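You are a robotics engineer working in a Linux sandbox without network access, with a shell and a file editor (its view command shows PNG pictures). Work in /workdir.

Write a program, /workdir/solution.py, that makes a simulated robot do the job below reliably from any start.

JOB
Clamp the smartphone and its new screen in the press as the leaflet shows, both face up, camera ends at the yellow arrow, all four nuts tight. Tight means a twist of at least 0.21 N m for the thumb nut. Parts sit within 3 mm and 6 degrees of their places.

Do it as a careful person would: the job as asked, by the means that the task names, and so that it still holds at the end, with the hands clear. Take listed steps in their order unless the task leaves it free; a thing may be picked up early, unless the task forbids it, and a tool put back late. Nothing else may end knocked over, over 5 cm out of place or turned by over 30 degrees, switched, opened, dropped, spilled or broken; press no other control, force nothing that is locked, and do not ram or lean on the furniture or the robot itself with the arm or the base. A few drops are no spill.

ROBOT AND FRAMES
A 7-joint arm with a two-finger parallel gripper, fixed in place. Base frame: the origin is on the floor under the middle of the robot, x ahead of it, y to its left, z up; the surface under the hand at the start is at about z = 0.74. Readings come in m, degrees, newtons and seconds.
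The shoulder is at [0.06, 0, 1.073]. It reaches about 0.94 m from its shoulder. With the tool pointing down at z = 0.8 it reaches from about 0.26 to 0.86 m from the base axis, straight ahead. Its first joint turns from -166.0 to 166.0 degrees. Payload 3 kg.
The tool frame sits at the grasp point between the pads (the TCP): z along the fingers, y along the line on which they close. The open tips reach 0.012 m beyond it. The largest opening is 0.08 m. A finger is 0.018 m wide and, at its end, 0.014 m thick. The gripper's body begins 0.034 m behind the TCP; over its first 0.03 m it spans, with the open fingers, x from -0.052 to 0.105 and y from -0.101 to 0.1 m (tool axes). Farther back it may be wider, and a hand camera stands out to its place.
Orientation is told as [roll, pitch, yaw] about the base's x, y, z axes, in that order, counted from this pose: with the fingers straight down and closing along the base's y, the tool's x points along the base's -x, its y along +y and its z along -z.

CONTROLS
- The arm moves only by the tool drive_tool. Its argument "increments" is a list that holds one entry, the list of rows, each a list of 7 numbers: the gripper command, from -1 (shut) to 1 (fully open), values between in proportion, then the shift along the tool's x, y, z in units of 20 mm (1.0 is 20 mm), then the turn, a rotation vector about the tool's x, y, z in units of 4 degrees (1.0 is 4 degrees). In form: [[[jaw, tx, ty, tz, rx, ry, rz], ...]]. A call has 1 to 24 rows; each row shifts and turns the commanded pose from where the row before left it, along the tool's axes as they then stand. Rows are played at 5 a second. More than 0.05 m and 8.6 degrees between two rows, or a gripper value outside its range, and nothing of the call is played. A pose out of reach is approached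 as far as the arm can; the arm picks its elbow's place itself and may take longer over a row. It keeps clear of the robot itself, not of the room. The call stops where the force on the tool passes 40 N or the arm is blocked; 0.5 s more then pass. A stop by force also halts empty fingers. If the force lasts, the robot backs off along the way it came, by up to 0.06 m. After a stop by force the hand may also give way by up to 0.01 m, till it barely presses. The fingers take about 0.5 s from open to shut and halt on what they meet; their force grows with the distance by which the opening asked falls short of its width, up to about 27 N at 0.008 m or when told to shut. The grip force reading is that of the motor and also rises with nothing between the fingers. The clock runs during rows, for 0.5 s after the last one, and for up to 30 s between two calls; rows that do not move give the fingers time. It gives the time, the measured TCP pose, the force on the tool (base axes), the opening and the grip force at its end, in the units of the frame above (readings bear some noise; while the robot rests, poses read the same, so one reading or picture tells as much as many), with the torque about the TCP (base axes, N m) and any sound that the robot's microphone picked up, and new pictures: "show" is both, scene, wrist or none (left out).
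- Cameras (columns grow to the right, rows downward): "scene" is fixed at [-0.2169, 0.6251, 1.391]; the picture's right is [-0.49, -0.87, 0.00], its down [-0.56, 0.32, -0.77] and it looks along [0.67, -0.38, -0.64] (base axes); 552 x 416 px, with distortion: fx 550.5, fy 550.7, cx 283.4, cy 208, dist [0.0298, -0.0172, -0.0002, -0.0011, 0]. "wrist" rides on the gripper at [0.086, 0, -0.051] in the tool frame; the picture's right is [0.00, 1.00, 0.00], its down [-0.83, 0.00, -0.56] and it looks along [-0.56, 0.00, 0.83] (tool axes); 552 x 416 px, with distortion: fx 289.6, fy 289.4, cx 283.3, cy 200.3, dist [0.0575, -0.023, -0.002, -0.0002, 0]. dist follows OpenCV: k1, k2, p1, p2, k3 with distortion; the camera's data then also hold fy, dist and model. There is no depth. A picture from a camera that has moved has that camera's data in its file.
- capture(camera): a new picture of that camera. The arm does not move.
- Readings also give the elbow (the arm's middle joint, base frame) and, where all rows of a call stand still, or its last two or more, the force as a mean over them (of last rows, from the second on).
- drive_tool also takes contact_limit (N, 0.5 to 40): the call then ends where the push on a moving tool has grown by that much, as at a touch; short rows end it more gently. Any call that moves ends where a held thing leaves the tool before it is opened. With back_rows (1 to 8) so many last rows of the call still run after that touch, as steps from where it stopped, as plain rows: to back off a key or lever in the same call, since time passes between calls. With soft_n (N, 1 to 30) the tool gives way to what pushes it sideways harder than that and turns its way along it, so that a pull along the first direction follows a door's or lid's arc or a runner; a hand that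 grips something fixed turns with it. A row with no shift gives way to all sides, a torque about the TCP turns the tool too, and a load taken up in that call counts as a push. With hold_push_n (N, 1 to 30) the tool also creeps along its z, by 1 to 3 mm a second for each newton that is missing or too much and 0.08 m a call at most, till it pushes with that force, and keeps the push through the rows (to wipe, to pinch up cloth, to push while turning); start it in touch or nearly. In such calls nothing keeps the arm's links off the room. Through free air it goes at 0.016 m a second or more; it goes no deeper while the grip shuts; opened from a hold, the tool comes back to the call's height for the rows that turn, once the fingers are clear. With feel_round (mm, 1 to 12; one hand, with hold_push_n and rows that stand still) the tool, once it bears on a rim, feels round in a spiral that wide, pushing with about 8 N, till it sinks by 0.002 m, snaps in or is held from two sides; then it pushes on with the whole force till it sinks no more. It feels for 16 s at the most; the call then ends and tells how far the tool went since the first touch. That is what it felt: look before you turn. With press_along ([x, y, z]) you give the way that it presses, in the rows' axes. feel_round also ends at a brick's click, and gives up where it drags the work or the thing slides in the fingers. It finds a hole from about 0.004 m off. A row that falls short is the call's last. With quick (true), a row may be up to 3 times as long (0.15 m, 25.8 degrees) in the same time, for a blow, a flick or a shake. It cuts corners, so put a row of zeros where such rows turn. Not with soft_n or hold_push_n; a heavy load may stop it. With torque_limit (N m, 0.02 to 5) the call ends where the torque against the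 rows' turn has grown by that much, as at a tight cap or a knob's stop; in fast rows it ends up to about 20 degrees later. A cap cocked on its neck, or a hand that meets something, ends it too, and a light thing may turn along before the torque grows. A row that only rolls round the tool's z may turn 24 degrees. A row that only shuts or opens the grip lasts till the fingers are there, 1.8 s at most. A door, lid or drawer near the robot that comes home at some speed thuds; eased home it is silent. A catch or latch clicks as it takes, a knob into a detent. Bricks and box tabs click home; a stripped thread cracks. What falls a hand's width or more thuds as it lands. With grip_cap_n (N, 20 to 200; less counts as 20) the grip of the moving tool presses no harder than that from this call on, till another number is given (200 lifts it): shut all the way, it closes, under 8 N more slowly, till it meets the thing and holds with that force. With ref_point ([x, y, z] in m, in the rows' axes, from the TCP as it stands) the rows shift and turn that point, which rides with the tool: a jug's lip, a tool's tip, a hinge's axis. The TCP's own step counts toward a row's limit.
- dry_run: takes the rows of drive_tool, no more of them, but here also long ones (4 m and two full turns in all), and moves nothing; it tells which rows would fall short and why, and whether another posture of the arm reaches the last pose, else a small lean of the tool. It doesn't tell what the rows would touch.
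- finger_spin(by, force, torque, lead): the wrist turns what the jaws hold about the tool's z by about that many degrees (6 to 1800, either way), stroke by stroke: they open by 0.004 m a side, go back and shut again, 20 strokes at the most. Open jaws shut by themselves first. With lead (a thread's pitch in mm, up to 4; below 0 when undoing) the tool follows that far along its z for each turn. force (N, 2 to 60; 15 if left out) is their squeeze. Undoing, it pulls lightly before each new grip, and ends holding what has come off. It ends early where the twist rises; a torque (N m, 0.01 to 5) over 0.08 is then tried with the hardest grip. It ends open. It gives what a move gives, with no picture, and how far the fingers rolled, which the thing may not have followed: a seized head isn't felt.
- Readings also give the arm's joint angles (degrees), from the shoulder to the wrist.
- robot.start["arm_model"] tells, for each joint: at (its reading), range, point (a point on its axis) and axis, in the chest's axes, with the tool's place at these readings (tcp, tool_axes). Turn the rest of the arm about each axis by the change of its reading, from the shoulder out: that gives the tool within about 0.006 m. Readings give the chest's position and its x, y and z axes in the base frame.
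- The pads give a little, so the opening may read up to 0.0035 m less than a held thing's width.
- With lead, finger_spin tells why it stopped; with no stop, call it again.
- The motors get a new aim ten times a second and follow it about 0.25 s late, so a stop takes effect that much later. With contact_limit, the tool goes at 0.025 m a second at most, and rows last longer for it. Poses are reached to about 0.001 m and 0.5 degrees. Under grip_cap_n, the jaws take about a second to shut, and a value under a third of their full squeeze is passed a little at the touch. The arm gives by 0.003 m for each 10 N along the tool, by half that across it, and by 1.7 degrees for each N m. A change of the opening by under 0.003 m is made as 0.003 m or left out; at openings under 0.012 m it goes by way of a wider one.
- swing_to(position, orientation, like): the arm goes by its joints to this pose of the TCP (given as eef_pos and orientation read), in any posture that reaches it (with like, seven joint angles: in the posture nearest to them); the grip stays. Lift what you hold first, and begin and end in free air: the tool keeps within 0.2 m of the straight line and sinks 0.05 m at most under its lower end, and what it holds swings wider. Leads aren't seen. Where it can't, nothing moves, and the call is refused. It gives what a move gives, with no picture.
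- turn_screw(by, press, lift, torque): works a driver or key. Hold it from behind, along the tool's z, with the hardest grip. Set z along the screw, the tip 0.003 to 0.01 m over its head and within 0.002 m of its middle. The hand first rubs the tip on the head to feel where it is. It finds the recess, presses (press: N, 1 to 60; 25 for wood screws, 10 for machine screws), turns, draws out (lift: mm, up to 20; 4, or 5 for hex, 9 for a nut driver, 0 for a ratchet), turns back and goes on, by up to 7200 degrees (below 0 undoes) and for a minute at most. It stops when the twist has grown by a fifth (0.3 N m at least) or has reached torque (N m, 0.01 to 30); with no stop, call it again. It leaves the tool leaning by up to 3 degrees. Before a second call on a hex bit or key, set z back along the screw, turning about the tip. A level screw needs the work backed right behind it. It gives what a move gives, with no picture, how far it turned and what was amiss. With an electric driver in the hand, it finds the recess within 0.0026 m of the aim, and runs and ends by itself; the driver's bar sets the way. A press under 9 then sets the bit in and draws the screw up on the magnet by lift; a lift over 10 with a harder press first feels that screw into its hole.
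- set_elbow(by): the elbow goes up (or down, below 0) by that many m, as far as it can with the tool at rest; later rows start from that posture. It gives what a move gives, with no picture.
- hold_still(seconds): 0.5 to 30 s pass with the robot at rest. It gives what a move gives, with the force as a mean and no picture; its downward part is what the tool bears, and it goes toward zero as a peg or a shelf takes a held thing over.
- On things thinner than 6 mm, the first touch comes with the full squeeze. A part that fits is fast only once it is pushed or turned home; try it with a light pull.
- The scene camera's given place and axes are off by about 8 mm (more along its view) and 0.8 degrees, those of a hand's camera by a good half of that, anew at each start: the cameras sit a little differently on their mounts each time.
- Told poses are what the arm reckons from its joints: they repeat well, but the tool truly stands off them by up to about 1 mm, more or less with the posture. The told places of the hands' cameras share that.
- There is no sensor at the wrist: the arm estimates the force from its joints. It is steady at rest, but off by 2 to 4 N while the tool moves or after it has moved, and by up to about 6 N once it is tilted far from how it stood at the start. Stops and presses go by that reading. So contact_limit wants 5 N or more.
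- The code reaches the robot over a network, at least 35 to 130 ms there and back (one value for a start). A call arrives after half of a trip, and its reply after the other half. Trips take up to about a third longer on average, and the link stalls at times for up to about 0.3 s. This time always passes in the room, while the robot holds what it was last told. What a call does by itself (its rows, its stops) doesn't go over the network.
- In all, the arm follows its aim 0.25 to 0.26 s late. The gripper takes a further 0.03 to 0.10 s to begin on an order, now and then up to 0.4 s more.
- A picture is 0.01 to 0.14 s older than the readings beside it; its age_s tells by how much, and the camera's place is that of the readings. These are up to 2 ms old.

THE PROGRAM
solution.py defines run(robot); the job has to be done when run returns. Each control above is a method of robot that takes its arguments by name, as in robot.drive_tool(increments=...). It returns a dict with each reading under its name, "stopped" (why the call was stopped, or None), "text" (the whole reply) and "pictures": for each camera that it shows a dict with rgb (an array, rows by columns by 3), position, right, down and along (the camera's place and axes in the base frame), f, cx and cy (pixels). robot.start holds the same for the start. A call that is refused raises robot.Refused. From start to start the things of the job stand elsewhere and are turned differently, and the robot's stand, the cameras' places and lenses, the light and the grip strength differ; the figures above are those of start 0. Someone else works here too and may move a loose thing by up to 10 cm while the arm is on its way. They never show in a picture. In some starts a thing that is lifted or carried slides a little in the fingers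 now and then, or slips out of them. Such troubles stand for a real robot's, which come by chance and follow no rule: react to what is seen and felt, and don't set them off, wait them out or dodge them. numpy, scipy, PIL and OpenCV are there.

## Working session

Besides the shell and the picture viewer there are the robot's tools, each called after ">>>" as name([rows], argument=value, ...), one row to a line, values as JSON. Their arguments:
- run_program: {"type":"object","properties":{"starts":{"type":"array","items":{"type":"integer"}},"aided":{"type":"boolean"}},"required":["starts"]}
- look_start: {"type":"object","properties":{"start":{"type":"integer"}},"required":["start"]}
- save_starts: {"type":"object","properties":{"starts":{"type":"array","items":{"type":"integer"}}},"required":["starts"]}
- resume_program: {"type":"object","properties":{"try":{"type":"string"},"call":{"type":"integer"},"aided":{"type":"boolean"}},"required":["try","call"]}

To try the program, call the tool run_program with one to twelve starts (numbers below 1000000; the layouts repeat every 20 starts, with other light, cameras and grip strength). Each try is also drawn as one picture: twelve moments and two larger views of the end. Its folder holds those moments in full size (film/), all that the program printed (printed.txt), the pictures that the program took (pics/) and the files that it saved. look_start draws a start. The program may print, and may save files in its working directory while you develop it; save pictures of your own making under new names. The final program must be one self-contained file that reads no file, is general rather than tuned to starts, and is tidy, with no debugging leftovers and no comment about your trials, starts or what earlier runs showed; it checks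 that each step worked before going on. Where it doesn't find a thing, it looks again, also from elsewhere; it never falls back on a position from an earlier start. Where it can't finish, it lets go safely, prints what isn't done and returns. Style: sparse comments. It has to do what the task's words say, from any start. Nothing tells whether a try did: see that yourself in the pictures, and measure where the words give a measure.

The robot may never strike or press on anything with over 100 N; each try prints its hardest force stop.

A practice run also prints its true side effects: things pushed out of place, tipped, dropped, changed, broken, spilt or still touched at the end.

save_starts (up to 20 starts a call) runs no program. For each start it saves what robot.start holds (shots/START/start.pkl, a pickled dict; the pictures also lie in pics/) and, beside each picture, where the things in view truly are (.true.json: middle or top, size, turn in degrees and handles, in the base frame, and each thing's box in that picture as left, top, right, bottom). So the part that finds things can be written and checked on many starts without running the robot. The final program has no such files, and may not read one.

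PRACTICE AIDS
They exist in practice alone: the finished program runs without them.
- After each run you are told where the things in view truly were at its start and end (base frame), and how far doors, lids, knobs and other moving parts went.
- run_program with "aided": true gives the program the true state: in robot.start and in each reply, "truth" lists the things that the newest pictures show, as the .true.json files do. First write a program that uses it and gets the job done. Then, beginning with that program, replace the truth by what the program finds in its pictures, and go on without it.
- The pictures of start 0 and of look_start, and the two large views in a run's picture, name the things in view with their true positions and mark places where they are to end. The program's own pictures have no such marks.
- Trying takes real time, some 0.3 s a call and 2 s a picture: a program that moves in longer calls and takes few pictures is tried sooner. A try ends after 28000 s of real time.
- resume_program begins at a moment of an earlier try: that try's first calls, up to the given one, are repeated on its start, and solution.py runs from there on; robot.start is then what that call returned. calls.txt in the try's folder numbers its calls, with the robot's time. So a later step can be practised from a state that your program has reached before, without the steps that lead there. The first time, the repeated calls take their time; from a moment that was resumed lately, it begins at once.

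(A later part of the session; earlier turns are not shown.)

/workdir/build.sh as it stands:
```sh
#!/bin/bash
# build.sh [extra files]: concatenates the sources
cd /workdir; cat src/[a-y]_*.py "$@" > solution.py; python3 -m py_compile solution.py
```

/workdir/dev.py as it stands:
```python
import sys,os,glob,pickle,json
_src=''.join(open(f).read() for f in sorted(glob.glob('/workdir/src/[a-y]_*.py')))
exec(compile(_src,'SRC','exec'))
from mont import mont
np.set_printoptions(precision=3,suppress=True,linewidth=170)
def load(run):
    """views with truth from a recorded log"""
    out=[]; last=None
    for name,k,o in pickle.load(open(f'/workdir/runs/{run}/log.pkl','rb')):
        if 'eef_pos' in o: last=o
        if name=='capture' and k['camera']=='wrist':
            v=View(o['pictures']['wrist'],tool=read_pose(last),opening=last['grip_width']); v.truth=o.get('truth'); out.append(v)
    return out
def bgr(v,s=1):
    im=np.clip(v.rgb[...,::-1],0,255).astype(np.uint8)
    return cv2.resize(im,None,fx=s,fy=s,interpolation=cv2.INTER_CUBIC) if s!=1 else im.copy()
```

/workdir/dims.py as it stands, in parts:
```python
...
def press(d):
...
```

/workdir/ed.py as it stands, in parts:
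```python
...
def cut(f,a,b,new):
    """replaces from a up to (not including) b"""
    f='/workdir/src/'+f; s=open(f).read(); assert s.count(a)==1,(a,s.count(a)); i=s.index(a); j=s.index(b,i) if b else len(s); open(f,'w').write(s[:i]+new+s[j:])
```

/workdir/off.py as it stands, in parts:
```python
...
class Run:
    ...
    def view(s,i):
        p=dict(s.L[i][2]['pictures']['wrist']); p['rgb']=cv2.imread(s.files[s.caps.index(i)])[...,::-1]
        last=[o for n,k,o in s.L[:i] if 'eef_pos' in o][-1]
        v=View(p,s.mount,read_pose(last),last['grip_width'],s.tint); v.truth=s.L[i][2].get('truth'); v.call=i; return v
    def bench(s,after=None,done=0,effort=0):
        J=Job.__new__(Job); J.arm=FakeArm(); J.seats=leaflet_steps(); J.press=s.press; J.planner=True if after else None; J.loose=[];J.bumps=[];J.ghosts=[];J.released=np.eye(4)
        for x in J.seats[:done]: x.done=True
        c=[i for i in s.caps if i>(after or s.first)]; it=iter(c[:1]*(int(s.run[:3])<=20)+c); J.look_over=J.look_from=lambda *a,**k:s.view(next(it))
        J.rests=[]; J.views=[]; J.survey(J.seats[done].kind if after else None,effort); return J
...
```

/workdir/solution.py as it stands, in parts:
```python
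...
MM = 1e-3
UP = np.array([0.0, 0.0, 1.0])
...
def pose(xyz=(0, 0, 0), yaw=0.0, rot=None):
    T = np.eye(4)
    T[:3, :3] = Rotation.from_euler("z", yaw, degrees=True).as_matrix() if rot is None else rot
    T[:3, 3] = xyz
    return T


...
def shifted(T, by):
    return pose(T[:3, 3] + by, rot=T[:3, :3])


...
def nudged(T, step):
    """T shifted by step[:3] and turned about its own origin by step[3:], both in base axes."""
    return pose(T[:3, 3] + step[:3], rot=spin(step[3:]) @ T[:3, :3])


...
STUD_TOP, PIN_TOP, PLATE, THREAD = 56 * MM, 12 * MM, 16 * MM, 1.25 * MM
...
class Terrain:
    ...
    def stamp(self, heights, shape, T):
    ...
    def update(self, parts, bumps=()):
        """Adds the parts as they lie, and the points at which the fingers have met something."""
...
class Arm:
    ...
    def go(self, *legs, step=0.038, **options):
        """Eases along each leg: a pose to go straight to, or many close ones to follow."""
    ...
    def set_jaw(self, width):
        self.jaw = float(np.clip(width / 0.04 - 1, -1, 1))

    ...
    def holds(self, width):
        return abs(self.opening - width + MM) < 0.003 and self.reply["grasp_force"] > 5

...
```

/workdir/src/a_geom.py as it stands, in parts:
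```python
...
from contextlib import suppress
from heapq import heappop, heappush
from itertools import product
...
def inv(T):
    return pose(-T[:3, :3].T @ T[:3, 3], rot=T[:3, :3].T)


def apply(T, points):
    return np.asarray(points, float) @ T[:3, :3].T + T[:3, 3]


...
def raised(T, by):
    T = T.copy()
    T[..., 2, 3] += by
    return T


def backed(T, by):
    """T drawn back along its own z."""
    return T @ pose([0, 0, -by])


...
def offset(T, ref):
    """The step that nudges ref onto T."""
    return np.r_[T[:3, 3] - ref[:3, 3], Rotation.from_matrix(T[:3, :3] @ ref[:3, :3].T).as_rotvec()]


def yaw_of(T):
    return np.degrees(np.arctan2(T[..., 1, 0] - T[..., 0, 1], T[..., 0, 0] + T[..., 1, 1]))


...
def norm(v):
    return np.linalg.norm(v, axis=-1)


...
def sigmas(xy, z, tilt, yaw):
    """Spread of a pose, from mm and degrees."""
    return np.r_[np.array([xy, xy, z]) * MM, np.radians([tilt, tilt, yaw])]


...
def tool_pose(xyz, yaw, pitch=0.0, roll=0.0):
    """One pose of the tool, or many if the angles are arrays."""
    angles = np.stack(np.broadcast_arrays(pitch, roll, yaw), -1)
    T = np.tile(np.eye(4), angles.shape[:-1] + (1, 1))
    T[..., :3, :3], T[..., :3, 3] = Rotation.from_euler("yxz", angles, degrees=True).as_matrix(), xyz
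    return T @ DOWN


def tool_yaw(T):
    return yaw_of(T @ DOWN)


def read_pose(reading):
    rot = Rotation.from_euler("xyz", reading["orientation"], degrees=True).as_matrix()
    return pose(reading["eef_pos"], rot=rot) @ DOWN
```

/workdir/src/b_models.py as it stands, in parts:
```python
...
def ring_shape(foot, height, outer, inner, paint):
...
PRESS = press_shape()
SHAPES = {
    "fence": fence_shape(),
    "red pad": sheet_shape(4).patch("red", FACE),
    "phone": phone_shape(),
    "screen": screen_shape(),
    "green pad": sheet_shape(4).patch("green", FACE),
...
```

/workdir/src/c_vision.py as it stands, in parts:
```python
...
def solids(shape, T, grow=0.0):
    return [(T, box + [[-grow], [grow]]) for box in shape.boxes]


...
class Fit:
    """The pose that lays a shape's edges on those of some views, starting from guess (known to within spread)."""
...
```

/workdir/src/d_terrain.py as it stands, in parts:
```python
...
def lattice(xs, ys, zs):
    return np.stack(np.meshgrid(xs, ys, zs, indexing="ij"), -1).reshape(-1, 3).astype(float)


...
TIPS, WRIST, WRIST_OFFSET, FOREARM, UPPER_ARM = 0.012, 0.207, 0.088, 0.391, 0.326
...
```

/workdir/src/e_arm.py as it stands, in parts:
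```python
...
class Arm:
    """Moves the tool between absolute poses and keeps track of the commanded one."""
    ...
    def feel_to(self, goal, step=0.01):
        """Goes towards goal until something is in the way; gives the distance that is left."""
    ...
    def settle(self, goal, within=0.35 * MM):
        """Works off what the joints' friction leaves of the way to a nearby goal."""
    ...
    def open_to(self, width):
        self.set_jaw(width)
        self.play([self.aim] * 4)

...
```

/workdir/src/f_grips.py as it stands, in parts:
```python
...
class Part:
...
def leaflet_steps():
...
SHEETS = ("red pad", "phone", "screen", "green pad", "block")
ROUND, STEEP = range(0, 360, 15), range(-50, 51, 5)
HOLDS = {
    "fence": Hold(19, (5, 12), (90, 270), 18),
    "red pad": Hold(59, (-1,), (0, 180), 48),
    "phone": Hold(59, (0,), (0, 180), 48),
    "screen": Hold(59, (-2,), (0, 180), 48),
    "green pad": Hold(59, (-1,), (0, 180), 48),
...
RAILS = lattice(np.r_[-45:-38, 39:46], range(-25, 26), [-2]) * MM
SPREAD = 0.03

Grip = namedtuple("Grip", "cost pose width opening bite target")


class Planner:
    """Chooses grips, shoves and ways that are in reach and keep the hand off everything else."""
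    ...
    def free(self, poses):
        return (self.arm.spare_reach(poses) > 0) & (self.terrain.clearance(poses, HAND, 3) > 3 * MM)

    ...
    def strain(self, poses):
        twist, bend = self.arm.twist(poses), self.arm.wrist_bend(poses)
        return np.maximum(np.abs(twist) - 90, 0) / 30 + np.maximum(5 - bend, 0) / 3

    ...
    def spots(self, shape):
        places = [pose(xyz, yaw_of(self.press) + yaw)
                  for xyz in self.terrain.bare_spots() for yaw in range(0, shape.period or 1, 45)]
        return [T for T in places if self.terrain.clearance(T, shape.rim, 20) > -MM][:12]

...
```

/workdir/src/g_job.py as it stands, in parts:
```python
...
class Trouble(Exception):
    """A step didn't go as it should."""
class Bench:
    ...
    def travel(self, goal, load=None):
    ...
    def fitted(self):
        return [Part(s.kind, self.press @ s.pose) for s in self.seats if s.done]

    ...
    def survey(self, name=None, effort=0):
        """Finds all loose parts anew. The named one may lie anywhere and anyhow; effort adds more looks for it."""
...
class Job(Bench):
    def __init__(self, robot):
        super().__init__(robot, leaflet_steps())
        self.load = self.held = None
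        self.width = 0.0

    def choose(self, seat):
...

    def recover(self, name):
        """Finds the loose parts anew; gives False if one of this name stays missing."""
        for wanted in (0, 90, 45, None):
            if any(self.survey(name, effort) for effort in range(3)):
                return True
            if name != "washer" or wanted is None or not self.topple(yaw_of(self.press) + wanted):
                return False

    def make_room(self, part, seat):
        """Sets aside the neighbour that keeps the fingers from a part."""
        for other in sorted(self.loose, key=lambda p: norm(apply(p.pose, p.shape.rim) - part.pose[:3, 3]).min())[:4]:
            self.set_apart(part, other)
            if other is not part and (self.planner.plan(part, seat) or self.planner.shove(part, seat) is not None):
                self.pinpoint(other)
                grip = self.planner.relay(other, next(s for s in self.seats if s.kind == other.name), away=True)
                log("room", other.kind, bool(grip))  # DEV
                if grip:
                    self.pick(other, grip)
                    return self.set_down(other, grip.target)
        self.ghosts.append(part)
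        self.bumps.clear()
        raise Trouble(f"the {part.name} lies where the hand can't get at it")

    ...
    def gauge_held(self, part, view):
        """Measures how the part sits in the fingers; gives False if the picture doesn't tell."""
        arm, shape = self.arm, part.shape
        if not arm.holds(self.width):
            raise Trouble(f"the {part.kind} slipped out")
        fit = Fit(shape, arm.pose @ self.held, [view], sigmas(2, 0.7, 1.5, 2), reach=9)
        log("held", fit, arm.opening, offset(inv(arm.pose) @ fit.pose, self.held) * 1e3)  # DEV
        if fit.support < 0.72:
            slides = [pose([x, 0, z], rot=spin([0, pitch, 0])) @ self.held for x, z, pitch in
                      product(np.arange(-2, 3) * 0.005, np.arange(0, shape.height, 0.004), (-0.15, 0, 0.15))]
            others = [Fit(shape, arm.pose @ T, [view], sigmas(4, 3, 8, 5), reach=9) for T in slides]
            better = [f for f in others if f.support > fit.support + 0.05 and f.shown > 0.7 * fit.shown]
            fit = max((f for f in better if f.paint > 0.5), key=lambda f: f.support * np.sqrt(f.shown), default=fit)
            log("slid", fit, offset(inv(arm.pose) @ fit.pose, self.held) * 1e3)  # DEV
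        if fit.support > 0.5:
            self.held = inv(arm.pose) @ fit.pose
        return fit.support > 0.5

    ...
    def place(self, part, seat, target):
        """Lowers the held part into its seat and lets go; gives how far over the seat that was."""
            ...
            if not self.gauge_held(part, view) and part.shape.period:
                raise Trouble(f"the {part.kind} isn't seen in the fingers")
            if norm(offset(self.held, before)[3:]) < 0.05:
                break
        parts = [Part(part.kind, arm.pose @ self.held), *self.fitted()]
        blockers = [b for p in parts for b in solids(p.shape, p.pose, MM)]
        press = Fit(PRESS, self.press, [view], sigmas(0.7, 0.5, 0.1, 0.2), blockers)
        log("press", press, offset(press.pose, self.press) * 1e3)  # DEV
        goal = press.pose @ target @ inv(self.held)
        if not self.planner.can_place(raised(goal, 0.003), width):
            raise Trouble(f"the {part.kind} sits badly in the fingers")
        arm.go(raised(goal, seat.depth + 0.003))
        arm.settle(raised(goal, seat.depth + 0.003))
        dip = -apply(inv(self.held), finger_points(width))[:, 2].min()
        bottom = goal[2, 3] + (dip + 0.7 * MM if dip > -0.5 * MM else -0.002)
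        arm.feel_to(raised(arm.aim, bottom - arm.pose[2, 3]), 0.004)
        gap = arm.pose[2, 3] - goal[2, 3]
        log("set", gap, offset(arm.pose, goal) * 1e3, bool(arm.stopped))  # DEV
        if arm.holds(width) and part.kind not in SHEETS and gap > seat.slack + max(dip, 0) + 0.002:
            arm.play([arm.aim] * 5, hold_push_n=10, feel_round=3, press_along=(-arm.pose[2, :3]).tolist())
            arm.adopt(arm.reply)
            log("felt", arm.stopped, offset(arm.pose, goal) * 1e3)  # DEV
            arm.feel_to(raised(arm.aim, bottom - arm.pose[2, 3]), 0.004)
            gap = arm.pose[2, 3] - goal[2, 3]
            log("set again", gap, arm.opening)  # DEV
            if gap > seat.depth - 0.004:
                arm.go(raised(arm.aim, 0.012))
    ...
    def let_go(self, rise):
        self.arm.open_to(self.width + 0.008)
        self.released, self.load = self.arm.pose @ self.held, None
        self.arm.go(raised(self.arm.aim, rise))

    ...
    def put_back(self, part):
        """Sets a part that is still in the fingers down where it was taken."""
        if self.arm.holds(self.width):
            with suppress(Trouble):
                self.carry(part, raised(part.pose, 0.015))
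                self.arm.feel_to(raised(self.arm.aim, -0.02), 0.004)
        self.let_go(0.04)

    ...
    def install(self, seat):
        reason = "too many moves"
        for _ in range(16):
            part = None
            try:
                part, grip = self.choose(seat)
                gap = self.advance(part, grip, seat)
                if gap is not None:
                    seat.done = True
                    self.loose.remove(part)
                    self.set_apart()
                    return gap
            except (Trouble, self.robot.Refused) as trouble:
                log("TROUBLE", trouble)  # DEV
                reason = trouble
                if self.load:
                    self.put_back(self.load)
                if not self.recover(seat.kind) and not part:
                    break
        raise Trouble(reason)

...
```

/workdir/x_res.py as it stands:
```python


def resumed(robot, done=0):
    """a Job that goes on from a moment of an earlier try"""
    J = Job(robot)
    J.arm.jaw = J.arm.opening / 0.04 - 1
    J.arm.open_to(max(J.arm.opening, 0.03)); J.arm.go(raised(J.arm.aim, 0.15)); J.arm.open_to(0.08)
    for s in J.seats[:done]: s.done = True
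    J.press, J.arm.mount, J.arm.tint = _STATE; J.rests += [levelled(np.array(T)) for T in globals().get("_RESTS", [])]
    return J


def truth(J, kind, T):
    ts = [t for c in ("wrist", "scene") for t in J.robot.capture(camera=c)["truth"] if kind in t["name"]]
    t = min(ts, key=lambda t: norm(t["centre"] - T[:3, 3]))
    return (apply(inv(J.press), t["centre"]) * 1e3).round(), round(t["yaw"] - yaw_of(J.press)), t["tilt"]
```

View /workdir/m170c.png

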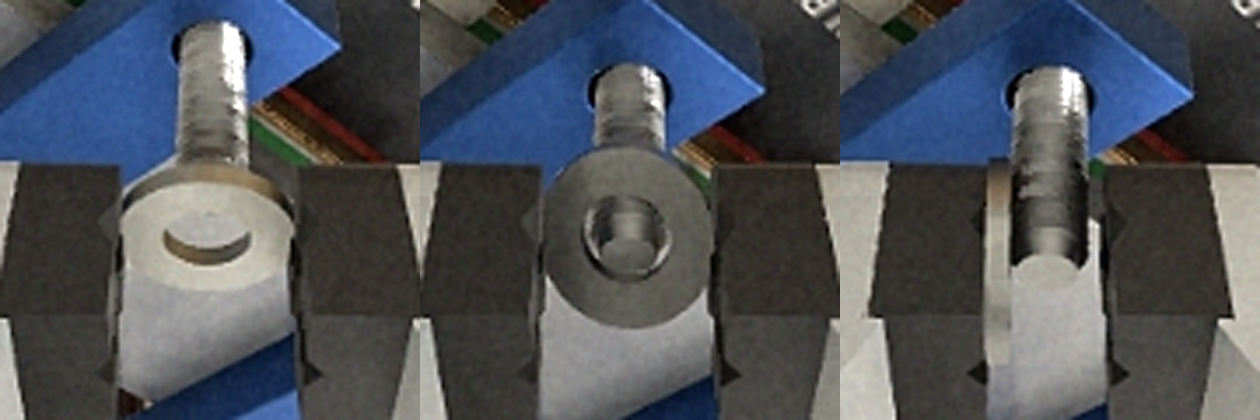

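```bash
cd /workdir && ls -la /tmp/held.pkl /tmp/rows.pkl && cat > t69.py <<'E'
from off import *
rows=pickle.load(open('/tmp/rows.pkl','rb')); cache={}; out={'washer':[],'nut':[]}
for r in rows:
    if r['run'] not in cache: cache={r['run']:pickle.load(open(f"runs/{r['run']}/log.pkl",'rb'))[0]}
    L=cache[r['run']]; k=next(i for i in range(r['c'],len(L)) if 'contact_limit' in L[i][1]); o=L[k][2]
    hit=bool(o['stopped']) and L[k-1][2]['eef_pos'][2]-o['eef_pos'][2]<.0065
    if np.isfinite(r['rel'][0]) and np.isfinite(r['at'][0]): out[r['kind']].append([r['rel'][0],r['at'][0],r['at'][1],hit,*((inv(read_pose(L[k-1][2]))@read_pose(o))[:2,3]*1e3)])
for k,a in out.items():
    a=np.array(a); print(k,len(a),'drift',a[:,4:].mean(0),a[:,4:].std(0))
    for j,n in ((0,'rel'),(1,'at')):
        print(' ',n,[(lo,int(((a[:,j]>=lo)&(a[:,j]<lo+.5)).sum()),int(a[(a[:,j]>=lo)&(a[:,j]<lo+.5),3].sum())) for lo in np.arange(-3,3.1,.5).tolist()])
# seated check with a 14.0 nut
S=ring_shape(4.7,14,14.0,4.05,'gold'); E=[]
for run in sorted({r['run'] for r in rows})[-20:]:
    R=Run(run)
    for f in R.F:
        if f[1]=='seated' and f[2]=='nut':
            v=R.view(f[4][0][0]); T=min((R.press@s.pose for s in leaflet_steps()[-4:]),key=lambda T:norm(T[:3,3]-f[3][:3,3])); bl=solids(PRESS,R.press)
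            fs=[Fit(s,raised(T,.006),[v],sigmas(2,2,2,2),bl) for s in (SHAPES['nut'],S)]
            E.append([[norm(offset(x.pose,T)[:2])*1e3,offset(x.pose,T)[2]*1e3,x.support] for x in fs])
E=np.array(E); print(len(E)); print(E.mean(0)); print(E.max(0)); print(E.min(0))
E
python3 t69.py
```

```text
-rw-r--r-- 1 agent agent 950465500 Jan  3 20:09 /tmp/held.pkl
-rw-r--r-- 1 agent agent    239270 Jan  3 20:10 /tmp/rows.pkl
washer 132 drift [-0.176  0.088] [0.641 0.564]
  rel [(-3.0, 0, 0), (-2.5, 2, 1), (-2.0, 1, 0), (-1.5, 13, 1), (-1.0, 29, 0), (-0.5, 30, 2), (0.0, 33, 1), (0.5, 12, 2), (1.0, 9, 6), (1.5, 1, 1), (2.0, 1, 1), (2.5, 0, 0), (3.0, 1, 0)]
  at [(-3.0, 0, 0), (-2.5, 1, 1), (-2.0, 3, 3), (-1.5, 6, 4), (-1.0, 10, 4), (-0.5, 31, 1), (0.0, 35, 0), (0.5, 25, 0), (1.0, 13, 2), (1.5, 7, 0), (2.0, 1, 0), (2.5, 0, 0), (3.0, 0, 0)]
nut 99 drift [-0.727 -0.046] [1.152 0.428]
  rel [(-3.0, 0, 0), (-2.5, 3, 3), (-2.0, 18, 1), (-1.5, 35, 1), (-1.0, 29, 0), (-0.5, 10, 0), (0.0, 4, 1), (0.5, 0, 0), (1.0, 0, 0), (1.5, 0, 0), (2.0, 0, 0), (2.5, 0, 0), (3.0, 0, 0)]
  at [(-3.0, 0, 0), (-2.5, 0, 0), (-2.0, 0, 0), (-1.5, 2, 0), (-1.0, 4, 3), (-0.5, 5, 0), (0.0, 14, 0), (0.5, 20, 0), (1.0, 24, 1), (1.5, 15, 0), (2.0, 7, 0), (2.5, 4, 1), (3.0, 3, 1)]
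80
[[0.415 6.16  0.875]
 [0.382 6.759 0.881]]
[[0.861 7.601 0.963]
 [1.237 8.375 0.969]]
[[0.052 5.118 0.679]
 [0.043 5.701 0.687]]
```

```bash
cd /workdir && cmp solution.py final_v1.py; rm -f /tmp/held.pkl; [ -d src_bak4 ] || cp -r src src_bak4; cat ed.py final.sh; python3 - <<'E'
p='/workdir/src/g_job.py'; s=open(p).read()
def sub(a,b):
    global s
    assert s.count(a)==1,a
    s=s.replace(a,b)
sub('''        fit = Fit(shape, arm.pose @ self.held, [view], sigmas(2, 0.7, 1.5, 2), reach=9)
''','''        spread = sigmas(2, 0.7, 1.5, 2) if shape.period else sigmas(0.7, 1.2, 1.5, 2)
        fit = Fit(shape, arm.pose @ self.held, [view], spread, reach=9)
''')
sub('''        goal = press.pose @ target @ inv(self.held)
''','''        goal = press.pose @ target @ inv(self.held) @ pose([WASHER_LEAD * (part.kind == "washer"), 0, 0])
''')
sub('''        if arm.holds(width) and part.kind not in SHEETS and gap >''','''        # A washer that is held up just under the stud's top has tipped, and feeling round would flip it out.
        if arm.holds(width) and part.kind == "washer" and 3.5 * MM < seat.depth - gap < 9 * MM:
            arm.go(raised(arm.aim, 0.02))
            raise Trouble("the washer tipped on its stud")
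        if arm.holds(width) and part.kind not in SHEETS and gap >''')
open(p,'w').write(s)
p='/workdir/src/f_grips.py'; s=open(p).read()
sub('''SPREAD = 0.03
''','''SPREAD = 0.03
# A washer finds its stud best when aimed a little towards the hand's camera.
WASHER_LEAD = 0.5 * MM
''')
open(p,'w').write(s)
E
cat > x_t2.py <<'E'


def dev_main(robot):
    J = Job(robot); arm = J.arm; arm.set_jaw(0.018 - 0.0045)
    J.press = pose([.5168, .4258, .7557], -45.02); arm.mount = nudged(np.eye(4), np.array([-1.909, 2.189, -2.264, -10.223, -5.45, -2.956]) * 1e-3)
    for s in J.seats[:12]: s.done = True
    seat = J.seats[12]; start = arm.pose.copy()
    arm.go(raised(arm.aim, 0.03))
    import json, glob
    class Flat(Terrain):
        def __init__(s, press):
            s.frame = shifted(press, -UP * PLATE); s.level = s.frame[2, 3]; s.fixed = np.full((801, 1321), .004, np.float32); s.top = s.fixed > 0
            s.stamp(s.fixed, PRESS, press); s.update(J.fitted())
    J.planner = Planner(arm, Flat(J.press), J.press, [])
    part = Part("washer", pose([.374, .5158, .7437], -45)); J.load = part; J.width = .018
    J.held = inv(start) @ raised(J.press @ seat.pose, .024); J.held[0, 3] += WASHER_LEAD
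    real = Job.gauge_held; Job.gauge_held = lambda *a: True
    try:
        print("gap", J.place(part, seat, J.press @ seat.pose))
    except Trouble as t:
        print(t, truth(J, "washer", arm.pose))
        part.pose = pose([.47, .28, .7397], -45); J.put_back(part); print("put back", truth(J, "washer", part.pose))
    Job.gauge_held = real
    J.recover("washer"); J.install(seat); print("installed", truth(J, "washer", J.press @ seat.pose))
E
./build.sh x_dev.py x_res.py x_t2.py
```

```text
def sub(f,a,b):
    f='/workdir/src/'+f; s=open(f).read(); assert s.count(a)==1,(f,a,s.count(a)); open(f,'w').write(s.replace(a,b))
def cut(f,a,b,new):
    """replaces from a up to (not including) b"""
    f='/workdir/src/'+f; s=open(f).read(); assert s.count(a)==1,(a,s.count(a)); i=s.index(a); j=s.index(b,i) if b else len(s); open(f,'w').write(s[:i]+new+s[j:])
#!/bin/bash
cd /workdir; cat src/[a-y]_*.py | grep -v "# DEV$" > solution.py; python3 -m py_compile solution.py
```

>>> resume_program(try="054_start170", call=304, aided=true)

```text
start 170: the program ran to its end; ended at 1443 s after 491 calls; force stops 0; side effects: none; picture: runs/058_start170/film.png
truly, at the start (base frame, m): end fence middle [0.31, 0.337, 0.75], turned 126.0 degrees; end fence middle [0.514, 0.209, 0.75], turned -46.0 degrees; red silicone pad middle [0.422, 0.628, 0.753], turned -50.0 degrees; open smartphone middle [0.355, 0.57, 0.754], turned -50.0 degrees; new screen middle [0.287, 0.512, 0.752], turned -50.0 degrees; green foam pad middle [0.737, 0.269, 0.753], turned -46.0 degrees; pressure block middle [0.673, 0.207, 0.755], turned -46.0 degrees; clamp bar middle [0.379, 0.266, 0.745], turned 70.0 degrees; clamp bar middle [0.426, 0.353, 0.745], turned 48.0 degrees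; washer middle [0.184, 0.507, 0.752], turned -50.0 degrees; washer middle [0.211, 0.475, 0.752], turned -50.0 degrees; washer middle [0.238, 0.443, 0.752], turned -50.0 degrees; washer middle [0.266, 0.411, 0.752], turned -50.0 degrees; thumb nut middle [0.594, 0.289, 0.747], turned -34.0 degrees; thumb nut middle [0.623, 0.113, 0.751], turned -46.0 degrees; thumb nut middle [0.471, 0.143, 0.747], turned 86.0 degrees
truly, at the end (base frame, m): end fence middle [0.471, 0.473, 0.766], turned 135.0 degrees; end fence middle [0.565, 0.379, 0.766], turned -45.0 degrees; open smartphone middle [0.517, 0.425, 0.763], turned -45.0 degrees; green foam pad middle [0.518, 0.426, 0.771], turned -45.0 degrees; pressure block middle [0.517, 0.426, 0.777], turned -45.0 degrees; clamp bar middle [0.545, 0.398, 0.786], turned -45.0 degrees; clamp bar middle [0.491, 0.453, 0.786], turned -45.0 degrees; washer middle [0.455, 0.418, 0.792], turned -79.0 degrees; washer middle [0.58, 0.434, 0.792], turned -80.0 degrees; washer middle [0.514, 0.363, 0.799], turned -90.0 degrees; washer middle [0.526, 0.488, 0.792], turned -79.0 degrees; thumb nut middle [0.594, 0.289, 0.747], turned -34.0 degrees; thumb nut middle [0.471, 0.143, 0.747], turned 86.0 degrees; parts mat middle [0.328, 0.547, 0.745], turned -49.0 degrees; scrap tray middle [0.267, 0.719, 0.754], turned -45.0 degrees; steel barrel middle [0.15, 0.744, 0.896], turned -45.0 degrees
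gap 0.0005119431924306417
Traceback (most recent call last):
  File "solution.py", line 1806, in run
    dev_main(Rec(robot))
    ~~~~~~~~^^^^^^^^^^^^
  File "solution.py", line 1855, in dev_main
    J.recover("washer"); J.install(seat); print("installed", truth(J, "washer", J.press @ seat.pose))
                         ~~~~~~~~~^^^^^^
  File "solution.py", line 1676, in install
    raise Trouble(reason)
<run_path>.Trouble: no washer was found

troubles: [['250', 'no washer was found']]
calls 492 real 778 robot 1443.1
```

```bash
cd /workdir && cp final_v1.py solution.py; head -4 runs/058_start170/dev.txt; python3 -c "
import pickle
L,F=pickle.load(open('runs/058_start170/log.pkl','rb'))
for i,(n,k,o) in enumerate(L[:14]):
    print(i,n,[a for a in k if a!='increments'],o.get('eef_pos'),o.get('grip_width'),o.get('grasp_force'),(o.get('stopped') or '')[:60],[(t['centre'],t['tilt']) for t in o.get('truth') or [] if 'washer' in t['name'] and t['centre'][2]>.795])
"
```

```text
4 press <[517.1 425.5 756.1] yaw -45.0 tilt 0.2 sup 0.80 shown 0.51 paint 1.00> [ 0.3  -0.28  0.38  1.57  2.28 -0.37]
7 set 0.0005 [-0.28 -0.25  0.51  3.67 -2.3   0.37] False
21 found nut <[470.4 142.6 739.6] yaw -45.0 tilt 0.3 sup 0.99 shown 1.00 paint 1.00>
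21 found nut <[594.  289.2 739.4] yaw -45.0 tilt 0.4 sup 0.99 shown 1.00 paint 1.00>
0 start [] [0.509, 0.3589, 0.8276] 0.0168 18.4  [([0.51, 0.362, 0.817], 1)]
1 capture ['camera'] None None None  [([0.51, 0.362, 0.817], 1)]
2 drive_tool [] [0.5086, 0.3588, 0.857] 0.0168 18.1  [([0.509, 0.362, 0.847], 1)]
3 drive_tool [] [0.5091, 0.3599, 0.8387] 0.0168 18.0  [([0.51, 0.363, 0.829], 1)]
4 capture ['camera'] None None None  [([0.509, 0.363, 0.828], 1)]
5 drive_tool [] [0.5094, 0.3586, 0.8274] 0.0168 18.2  [([0.51, 0.361, 0.817], 1)]
6 drive_tool ['contact_limit'] [0.5092, 0.3584, 0.8098] 0.012 0.0 stopped in row 6: the held thing left the tool; the commande [([0.514, 0.363, 0.799], 90)]
7 drive_tool ['contact_limit'] [0.5091, 0.3583, 0.8044] 0.012 0.0  [([0.514, 0.363, 0.799], 90)]
8 drive_tool [] [0.5091, 0.3583, 0.8044] 0.0259 0.2  [([0.514, 0.363, 0.799], 90)]
9 drive_tool [] [0.5092, 0.3581, 0.886] 0.0259 0.1  [([0.514, 0.363, 0.799], 90)]
10 drive_tool [] [0.4627, 0.44, 1.1499] 0.0259 0.0  [([0.514, 0.363, 0.799], 90)]
11 capture ['camera'] None None None  [([0.514, 0.363, 0.799], 90)]
12 drive_tool [] [0.3703, 0.532, 1.1503] 0.0259 0.1  [([0.514, 0.363, 0.799], 90)]
13 capture ['camera'] None None None  [([0.514, 0.363, 0.799], 90)]
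```

```bash
cd /workdir && head -22 src/a_geom.py; sed -n '/^def tool_pose/,/^def /p' src/a_geom.py; python3 - <<'E'
from ed import *
cut('g_job.py','        # A washer that is held up just under','        if arm.holds(width) and part.kind not in SHEETS','')
cut('g_job.py','    def recover(self, name):','    def make_room','''    def descend(self, poses, load=None):
        """Comes down to the easiest of these tool poses."""
        costs = np.where(self.planner.free(poses), self.planner.strain(poses), np.inf)
        if costs.min() == np.inf:
            raise Trouble("the hand has no room")
        goal = poses[costs.argmin()]
        self.travel(raised(goal, 0.03), load)
        self.arm.settle(raised(goal, 0.03), 0.5 * MM)
        self.arm.feel_to(raised(self.arm.aim, -0.03), 0.004)

    def fish(self):
        """Feels for a washer that has missed its stud and stands against it, and lets it tip over on the bench."""
        arm, seat = self.arm, next(seat for seat in self.seats if not seat.done)
        point, self.width = apply(self.press @ seat.pose, [0, 0, 4 * MM + TIPS]), HOLDS["washer"].width
        places = [backed(tool_pose(T[:3, 3] + 7 * MM * UP, yaw, pitch), TIPS)
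                  for T in self.planner.spots(seat.shape) for yaw in ROUND for pitch in (-35, 35)]
        with suppress(Trouble):
            # Jaws that miss its rim leave it parallel to their pads, so the next grip is at right angles to them.
            for turn in (90, 0, 90) if places else ():
                arm.set_jaw(0.032)
                self.descend(np.array([tool_pose(point, self.release_yaw + turn + flip) for flip in (0, 180)]))
                arm.squeeze(0.012)
                if not arm.holds(self.width):
                    arm.open_to(0.032)
                arm.go(raised(arm.aim, 0.03))
                if arm.holds(self.width):
                    self.descend(np.array(places), lattice([-6, 6], [-9, 9], [16]) * MM)
                    self.let_go(0.05)
                    break
        return True

    def recover(self, name):
        """Finds the loose parts anew; gives False if one of this name stays missing."""
        remedies = [self.fish, *(partial(self.topple, yaw_of(self.press) + turn) for turn in (0, 90, 45))]
        while not any(self.survey(name, effort) for effort in range(3)):
            if not (name == "washer" and remedies and remedies.pop(0)()):
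                return False
        return True

''')
sub('g_job.py','        self.width = 0.0\n','        self.width = self.release_yaw = 0.0\n')
sub('g_job.py','        self.released, self.load = self.arm.pose @ self.held, None\n','        self.released, self.release_yaw, self.load = self.arm.pose @ self.held, tool_yaw(self.arm.pose), None\n')
sub('a_geom.py','from heapq import','from functools import partial\nfrom heapq import')
E
cat > x_t3.py <<'E'


def dev_main(robot):
    J = Job(robot); arm = J.arm; arm.set_jaw(arm.opening); J.release_yaw = tool_yaw(arm.pose) + _SKEW
    J.press = pose([.5168, .4258, .7557], -45.02); arm.mount = nudged(np.eye(4), np.array([-1.909, 2.189, -2.264, -10.223, -5.45, -2.956]) * 1e-3)
    for s in J.seats[:12]: s.done = True
    seat = J.seats[12]
    sq, lg = Arm.squeeze, Job.let_go
    def squeeze(s, w): sq(s, w); print("squeezed", s.opening, s.reply["grasp_force"], truth(J, "washer", s.pose))
    def let_go(s, r): T = s.arm.pose; lg(s, r); print("let go", truth(J, "washer", T))
    Arm.squeeze, Job.let_go = squeeze, let_go
    sv = Job.survey; Job.survey = lambda s, n=None, e=0: e == 0 and sv(s, n, e); Job.topple = lambda *a: False
    print(J.recover("washer")); J.install(seat); print("installed", truth(J, "washer", J.press @ seat.pose))
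E
echo "_SKEW = 0" > x_s.py; ./build.sh x_dev.py x_res.py x_t3.py x_s.py
```

```text
"""Assembles the screen press: fences, red pad, phone, screen, green pad, block, bars, washers, nuts."""
from collections import Counter, namedtuple
from contextlib import suppress
from heapq import heappop, heappush
from itertools import product

import cv2
import numpy as np
from scipy.ndimage import median_filter
from scipy.optimize import least_squares
from scipy.spatial.transform import Rotation

MM = 1e-3
UP = np.array([0.0, 0.0, 1.0])


# ---------------------------------------------------------------- poses (4 x 4, metres)

def pose(xyz=(0, 0, 0), yaw=0.0, rot=None):
    T = np.eye(4)
    T[:3, :3] = Rotation.from_euler("z", yaw, degrees=True).as_matrix() if rot is None else rot
    T[:3, 3] = xyz
def tool_pose(xyz, yaw, pitch=0.0, roll=0.0):
    """One pose of the tool, or many if the angles are arrays."""
    angles = np.stack(np.broadcast_arrays(pitch, roll, yaw), -1)
    T = np.tile(np.eye(4), angles.shape[:-1] + (1, 1))
    T[..., :3, :3], T[..., :3, 3] = Rotation.from_euler("yxz", angles, degrees=True).as_matrix(), xyz
    return T @ DOWN


def tool_yaw(T):
```

>>> resume_program(try="054_start170", call=310, aided=true)

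```text
start 170: the program ran to its end; ended at 520 s after 26 calls; force stops 0; side effects: none; picture: runs/059_start170/film.png
truly, at the start (base frame, m): end fence middle [0.31, 0.337, 0.75], turned 126.0 degrees; end fence middle [0.514, 0.209, 0.75], turned -46.0 degrees; red silicone pad middle [0.422, 0.628, 0.753], turned -50.0 degrees; open smartphone middle [0.355, 0.57, 0.754], turned -50.0 degrees; new screen middle [0.287, 0.512, 0.752], turned -50.0 degrees; green foam pad middle [0.737, 0.269, 0.753], turned -46.0 degrees; pressure block middle [0.673, 0.207, 0.755], turned -46.0 degrees; clamp bar middle [0.379, 0.266, 0.745], turned 70.0 degrees; clamp bar middle [0.426, 0.353, 0.745], turned 48.0 degrees; washer middle [0.184, 0.507, 0.752], turned -50.0 degrees; washer middle [0.211, 0.475, 0.752], turned -50.0 degrees; washer middle [0.238, 0.443, 0.752], turned -50.0 degrees; washer middle [0.266, 0.411, 0.752], turned -50.0 degrees; thumb nut middle [0.594, 0.289, 0.747], turned -34.0 degrees; thumb nut middle [0.623, 0.113, 0.751], turned -46.0 degrees; thumb nut middle [0.471, 0.143, 0.747], turned 86.0 degrees
truly, at the end (base frame, m): end fence middle [0.471, 0.473, 0.766], turned 135.0 degrees; end fence middle [0.565, 0.379, 0.766], turned -45.0 degrees; open smartphone middle [0.517, 0.425, 0.763], turned -45.0 degrees; green foam pad middle [0.518, 0.426, 0.771], turned -45.0 degrees; pressure block middle [0.517, 0.426, 0.777], turned -45.0 degrees; clamp bar middle [0.545, 0.398, 0.786], turned -45.0 degrees; clamp bar middle [0.491, 0.453, 0.786], turned -45.0 degrees; washer middle [0.455, 0.418, 0.792], turned -79.0 degrees; washer middle [0.58, 0.434, 0.792], turned -79.0 degrees; washer middle [0.381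, 0.282, 0.741], turned -120.0 degrees; washer middle [0.526, 0.488, 0.792], turned -79.0 degrees; thumb nut middle [0.623, 0.113, 0.751], turned -46.0 degrees; thumb nut middle [0.471, 0.143, 0.747], turned 86.0 degrees; thumb nut middle [0.54, 0.1, 0.751], turned -178.0 degrees; parts mat middle [0.328, 0.547, 0.745], turned -49.0 degrees; parts mat middle [0.647, 0.182, 0.745], turned -46.0 degrees
squeezed 0.0168 21.7 (array([ 42., -46.,  44.]), -43, 90)
ne 1508, in fish
    self.let_go(0.05)
    ~~~~~~~~~~~^^^^^^
  File "solution.py", line 1869, in let_go
    def let_go(s, r): T = s.arm.pose; lg(s, r); print("let go", truth(J, "washer", T))
                                      ~~^^^^^^
  File "solution.py", line 1633, in let_go
    self.released, self.release_yaw, self.load = self.arm.pose @ self.held, tool_yaw(self.arm.pose), None
                                                 ~~~~~~~~~~~~~~^~~~~~~~~~~
ValueError: matmul: Input operand 1 does not have enough dimensions (has 0, gufunc core with signature (n?,k),(k,m?)->(n?,m?) requires 1)

troubles: []
calls 27 real 36 robot 519.9
```

```bash
cd /workdir && python3 - <<'E'
from ed import *
sub('g_job.py','        self.load = self.held = None\n','        self.load, self.held = None, np.eye(4)\n')
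E
echo "_SKEW = 50" > x_s.py; ./build.sh x_dev.py x_res.py x_t3.py x_s.py
```

```text
(no output)
```

>>> resume_program(try="054_start170", call=310, aided=true)

```text
start 170: the program ran to its end; ended at 600 s after 76 calls; force stops 0; side effects: none; picture: runs/060_start170/film.png
truly, at the start (base frame, m): end fence middle [0.31, 0.337, 0.75], turned 126.0 degrees; end fence middle [0.514, 0.209, 0.75], turned -46.0 degrees; red silicone pad middle [0.422, 0.628, 0.753], turned -50.0 degrees; open smartphone middle [0.355, 0.57, 0.754], turned -50.0 degrees; new screen middle [0.287, 0.512, 0.752], turned -50.0 degrees; green foam pad middle [0.737, 0.269, 0.753], turned -46.0 degrees; pressure block middle [0.673, 0.207, 0.755], turned -46.0 degrees; clamp bar middle [0.379, 0.266, 0.745], turned 70.0 degrees; clamp bar middle [0.426, 0.353, 0.745], turned 48.0 degrees; washer middle [0.184, 0.507, 0.752], turned -50.0 degrees; washer middle [0.211, 0.475, 0.752], turned -50.0 degrees; washer middle [0.238, 0.443, 0.752], turned -50.0 degrees; washer middle [0.266, 0.411, 0.752], turned -50.0 degrees; thumb nut middle [0.594, 0.289, 0.747], turned -34.0 degrees; thumb nut middle [0.623, 0.113, 0.751], turned -46.0 degrees; thumb nut middle [0.471, 0.143, 0.747], turned 86.0 degrees
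truly, at the end (base frame, m): end fence middle [0.471, 0.473, 0.766], turned 135.0 degrees; end fence middle [0.565, 0.379, 0.766], turned -45.0 degrees; red silicone pad middle [0.517, 0.426, 0.758], turned -45.0 degrees; open smartphone middle [0.517, 0.425, 0.763], turned -45.0 degrees; new screen middle [0.518, 0.427, 0.768], turned -45.0 degrees; green foam pad middle [0.518, 0.426, 0.771], turned -45.0 degrees; pressure block middle [0.517, 0.427, 0.777], turned -45.0 degrees; clamp bar middle [0.545, 0.398, 0.786], turned -45.0 degrees; clamp bar middle [0.491, 0.453, 0.786], turned -45.0 degrees; washer middle [0.455, 0.418, 0.792], turned -79.0 degrees; washer middle [0.58, 0.433, 0.792], turned -80.0 degrees; washer middle [0.509, 0.363, 0.792], turned 144.0 degrees; washer middle [0.526, 0.488, 0.792], turned -79.0 degrees; thumb nut middle [0.594, 0.289, 0.747], turned -34.0 degrees; thumb nut middle [0.623, 0.113, 0.751], turned -46.0 degrees; thumb nut middle [0.471, 0.143, 0.747], turned 86.0 degrees
squeezed 0.0118 0.2 (array([ 42., -42.,  44.]), -85, 90)
squeezed 0.017 21.0 (array([ 44., -49.,  44.]), -83, 90)
let go (array([   9., -202.,  -15.]), 184, 0)
True
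squeezed 0.0168 17.6 (array([   9., -202.,  -15.]), 184, 0)
let go (array([ 39., -50.,  36.]), 189, 0)
installed (array([ 39., -50.,  36.]), 189, 0)
troubles: []
calls 77 real 119 robot 599.3
```

```bash
cd /workdir && python3 - <<'E'
from ed import *
sub('g_job.py','''                reason = trouble
''','''                reason = trouble
                print(f"Setback with the {seat.kind}: {trouble}.")
''')
E
./final.sh && cp solution.py final_v2.py && diff final_v1.py final_v2.py; awk 'length>120' solution.py | wc -l; python3 -m pyflakes solution.py 2>&1 | head
```

```text
3a4
> from functools import partial
989a991,992
> # A washer finds its stud best when aimed a little towards the hand's camera.
> WASHER_LEAD = 0.5 * MM
1417,1418c1420,1421
<         self.load = self.held = None
<         self.width = 0.0
---
>         self.load, self.held = None, np.eye(4)
>         self.width = self.release_yaw = 0.0
1467a1471,1501
>     def descend(self, poses, load=None):
>         """Comes down to the easiest of these tool poses."""
>         costs = np.where(self.planner.free(poses), self.planner.strain(poses), np.inf)
>         if costs.min() == np.inf:
>             raise Trouble("the hand has no room")
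>         goal = poses[costs.argmin()]
>         self.travel(raised(goal, 0.03), load)
>         self.arm.settle(raised(goal, 0.03), 0.5 * MM)
>         self.arm.feel_to(raised(self.arm.aim, -0.03), 0.004)
> 
>     def fish(self):
>         """Feels for a washer that has missed its stud and stands against it, and lets it tip over on the bench."""
>         arm, seat = self.arm, next(seat for seat in self.seats if not seat.done)
>         point, self.width = apply(self.press @ seat.pose, [0, 0, 4 * MM + TIPS]), HOLDS["washer"].width
>         places = [backed(tool_pose(T[:3, 3] + 7 * MM * UP, yaw, pitch), TIPS)
>                   for T in self.planner.spots(seat.shape) for yaw in ROUND for pitch in (-35, 35)]
>         with suppress(Trouble):
>             # Jaws that miss its rim leave it parallel to their pads, so the next grip is at right angles to them.
>             for turn in (90, 0, 90) if places else ():
>                 arm.set_jaw(0.032)
>                 self.descend(np.array([tool_pose(point, self.release_yaw + turn + flip) for flip in (0, 180)]))
>                 arm.squeeze(0.012)
>                 if not arm.holds(self.width):
>                     arm.open_to(0.032)
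>                 arm.go(raised(arm.aim, 0.03))
>                 if arm.holds(self.width):
>                     self.descend(np.array(places), lattice([-6, 6], [-9, 9], [16]) * MM)
>                     self.let_go(0.05)
>                     break
>         return True
> 
1470,1473c1504,1506
<         for wanted in (0, 90, 45, None):
<             if any(self.survey(name, effort) for effort in range(3)):
<                 return True
<             if name != "washer" or wanted is None or not self.topple(yaw_of(self.press) + wanted):
---
>         remedies = [self.fish, *(partial(self.topple, yaw_of(self.press) + turn) for turn in (0, 90, 45))]
>         while not any(self.survey(name, effort) for effort in range(3)):
>             if not (name == "washer" and remedies and remedies.pop(0)()):
1474a1508
>         return True
1527c1561,1562
<         fit = Fit(shape, arm.pose @ self.held, [view], sigmas(2, 0.7, 1.5, 2), reach=9)
---
>         spread = sigmas(2, 0.7, 1.5, 2) if shape.period else sigmas(0.7, 1.2, 1.5, 2)
>         fit = Fit(shape, arm.pose @ self.held, [view], spread, reach=9)
1557c1592
<         goal = press.pose @ target @ inv(self.held)
---
>         goal = press.pose @ target @ inv(self.held) @ pose([WASHER_LEAD * (part.kind == "washer"), 0, 0])
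1579c1614
<         self.released, self.load = self.arm.pose @ self.held, None
---
>         self.released, self.release_yaw, self.load = self.arm.pose @ self.held, tool_yaw(self.arm.pose), None
1642a1678
>                 print(f"Setback with the {seat.kind}: {trouble}.")
0
python3.13: No module named pyflakes
```

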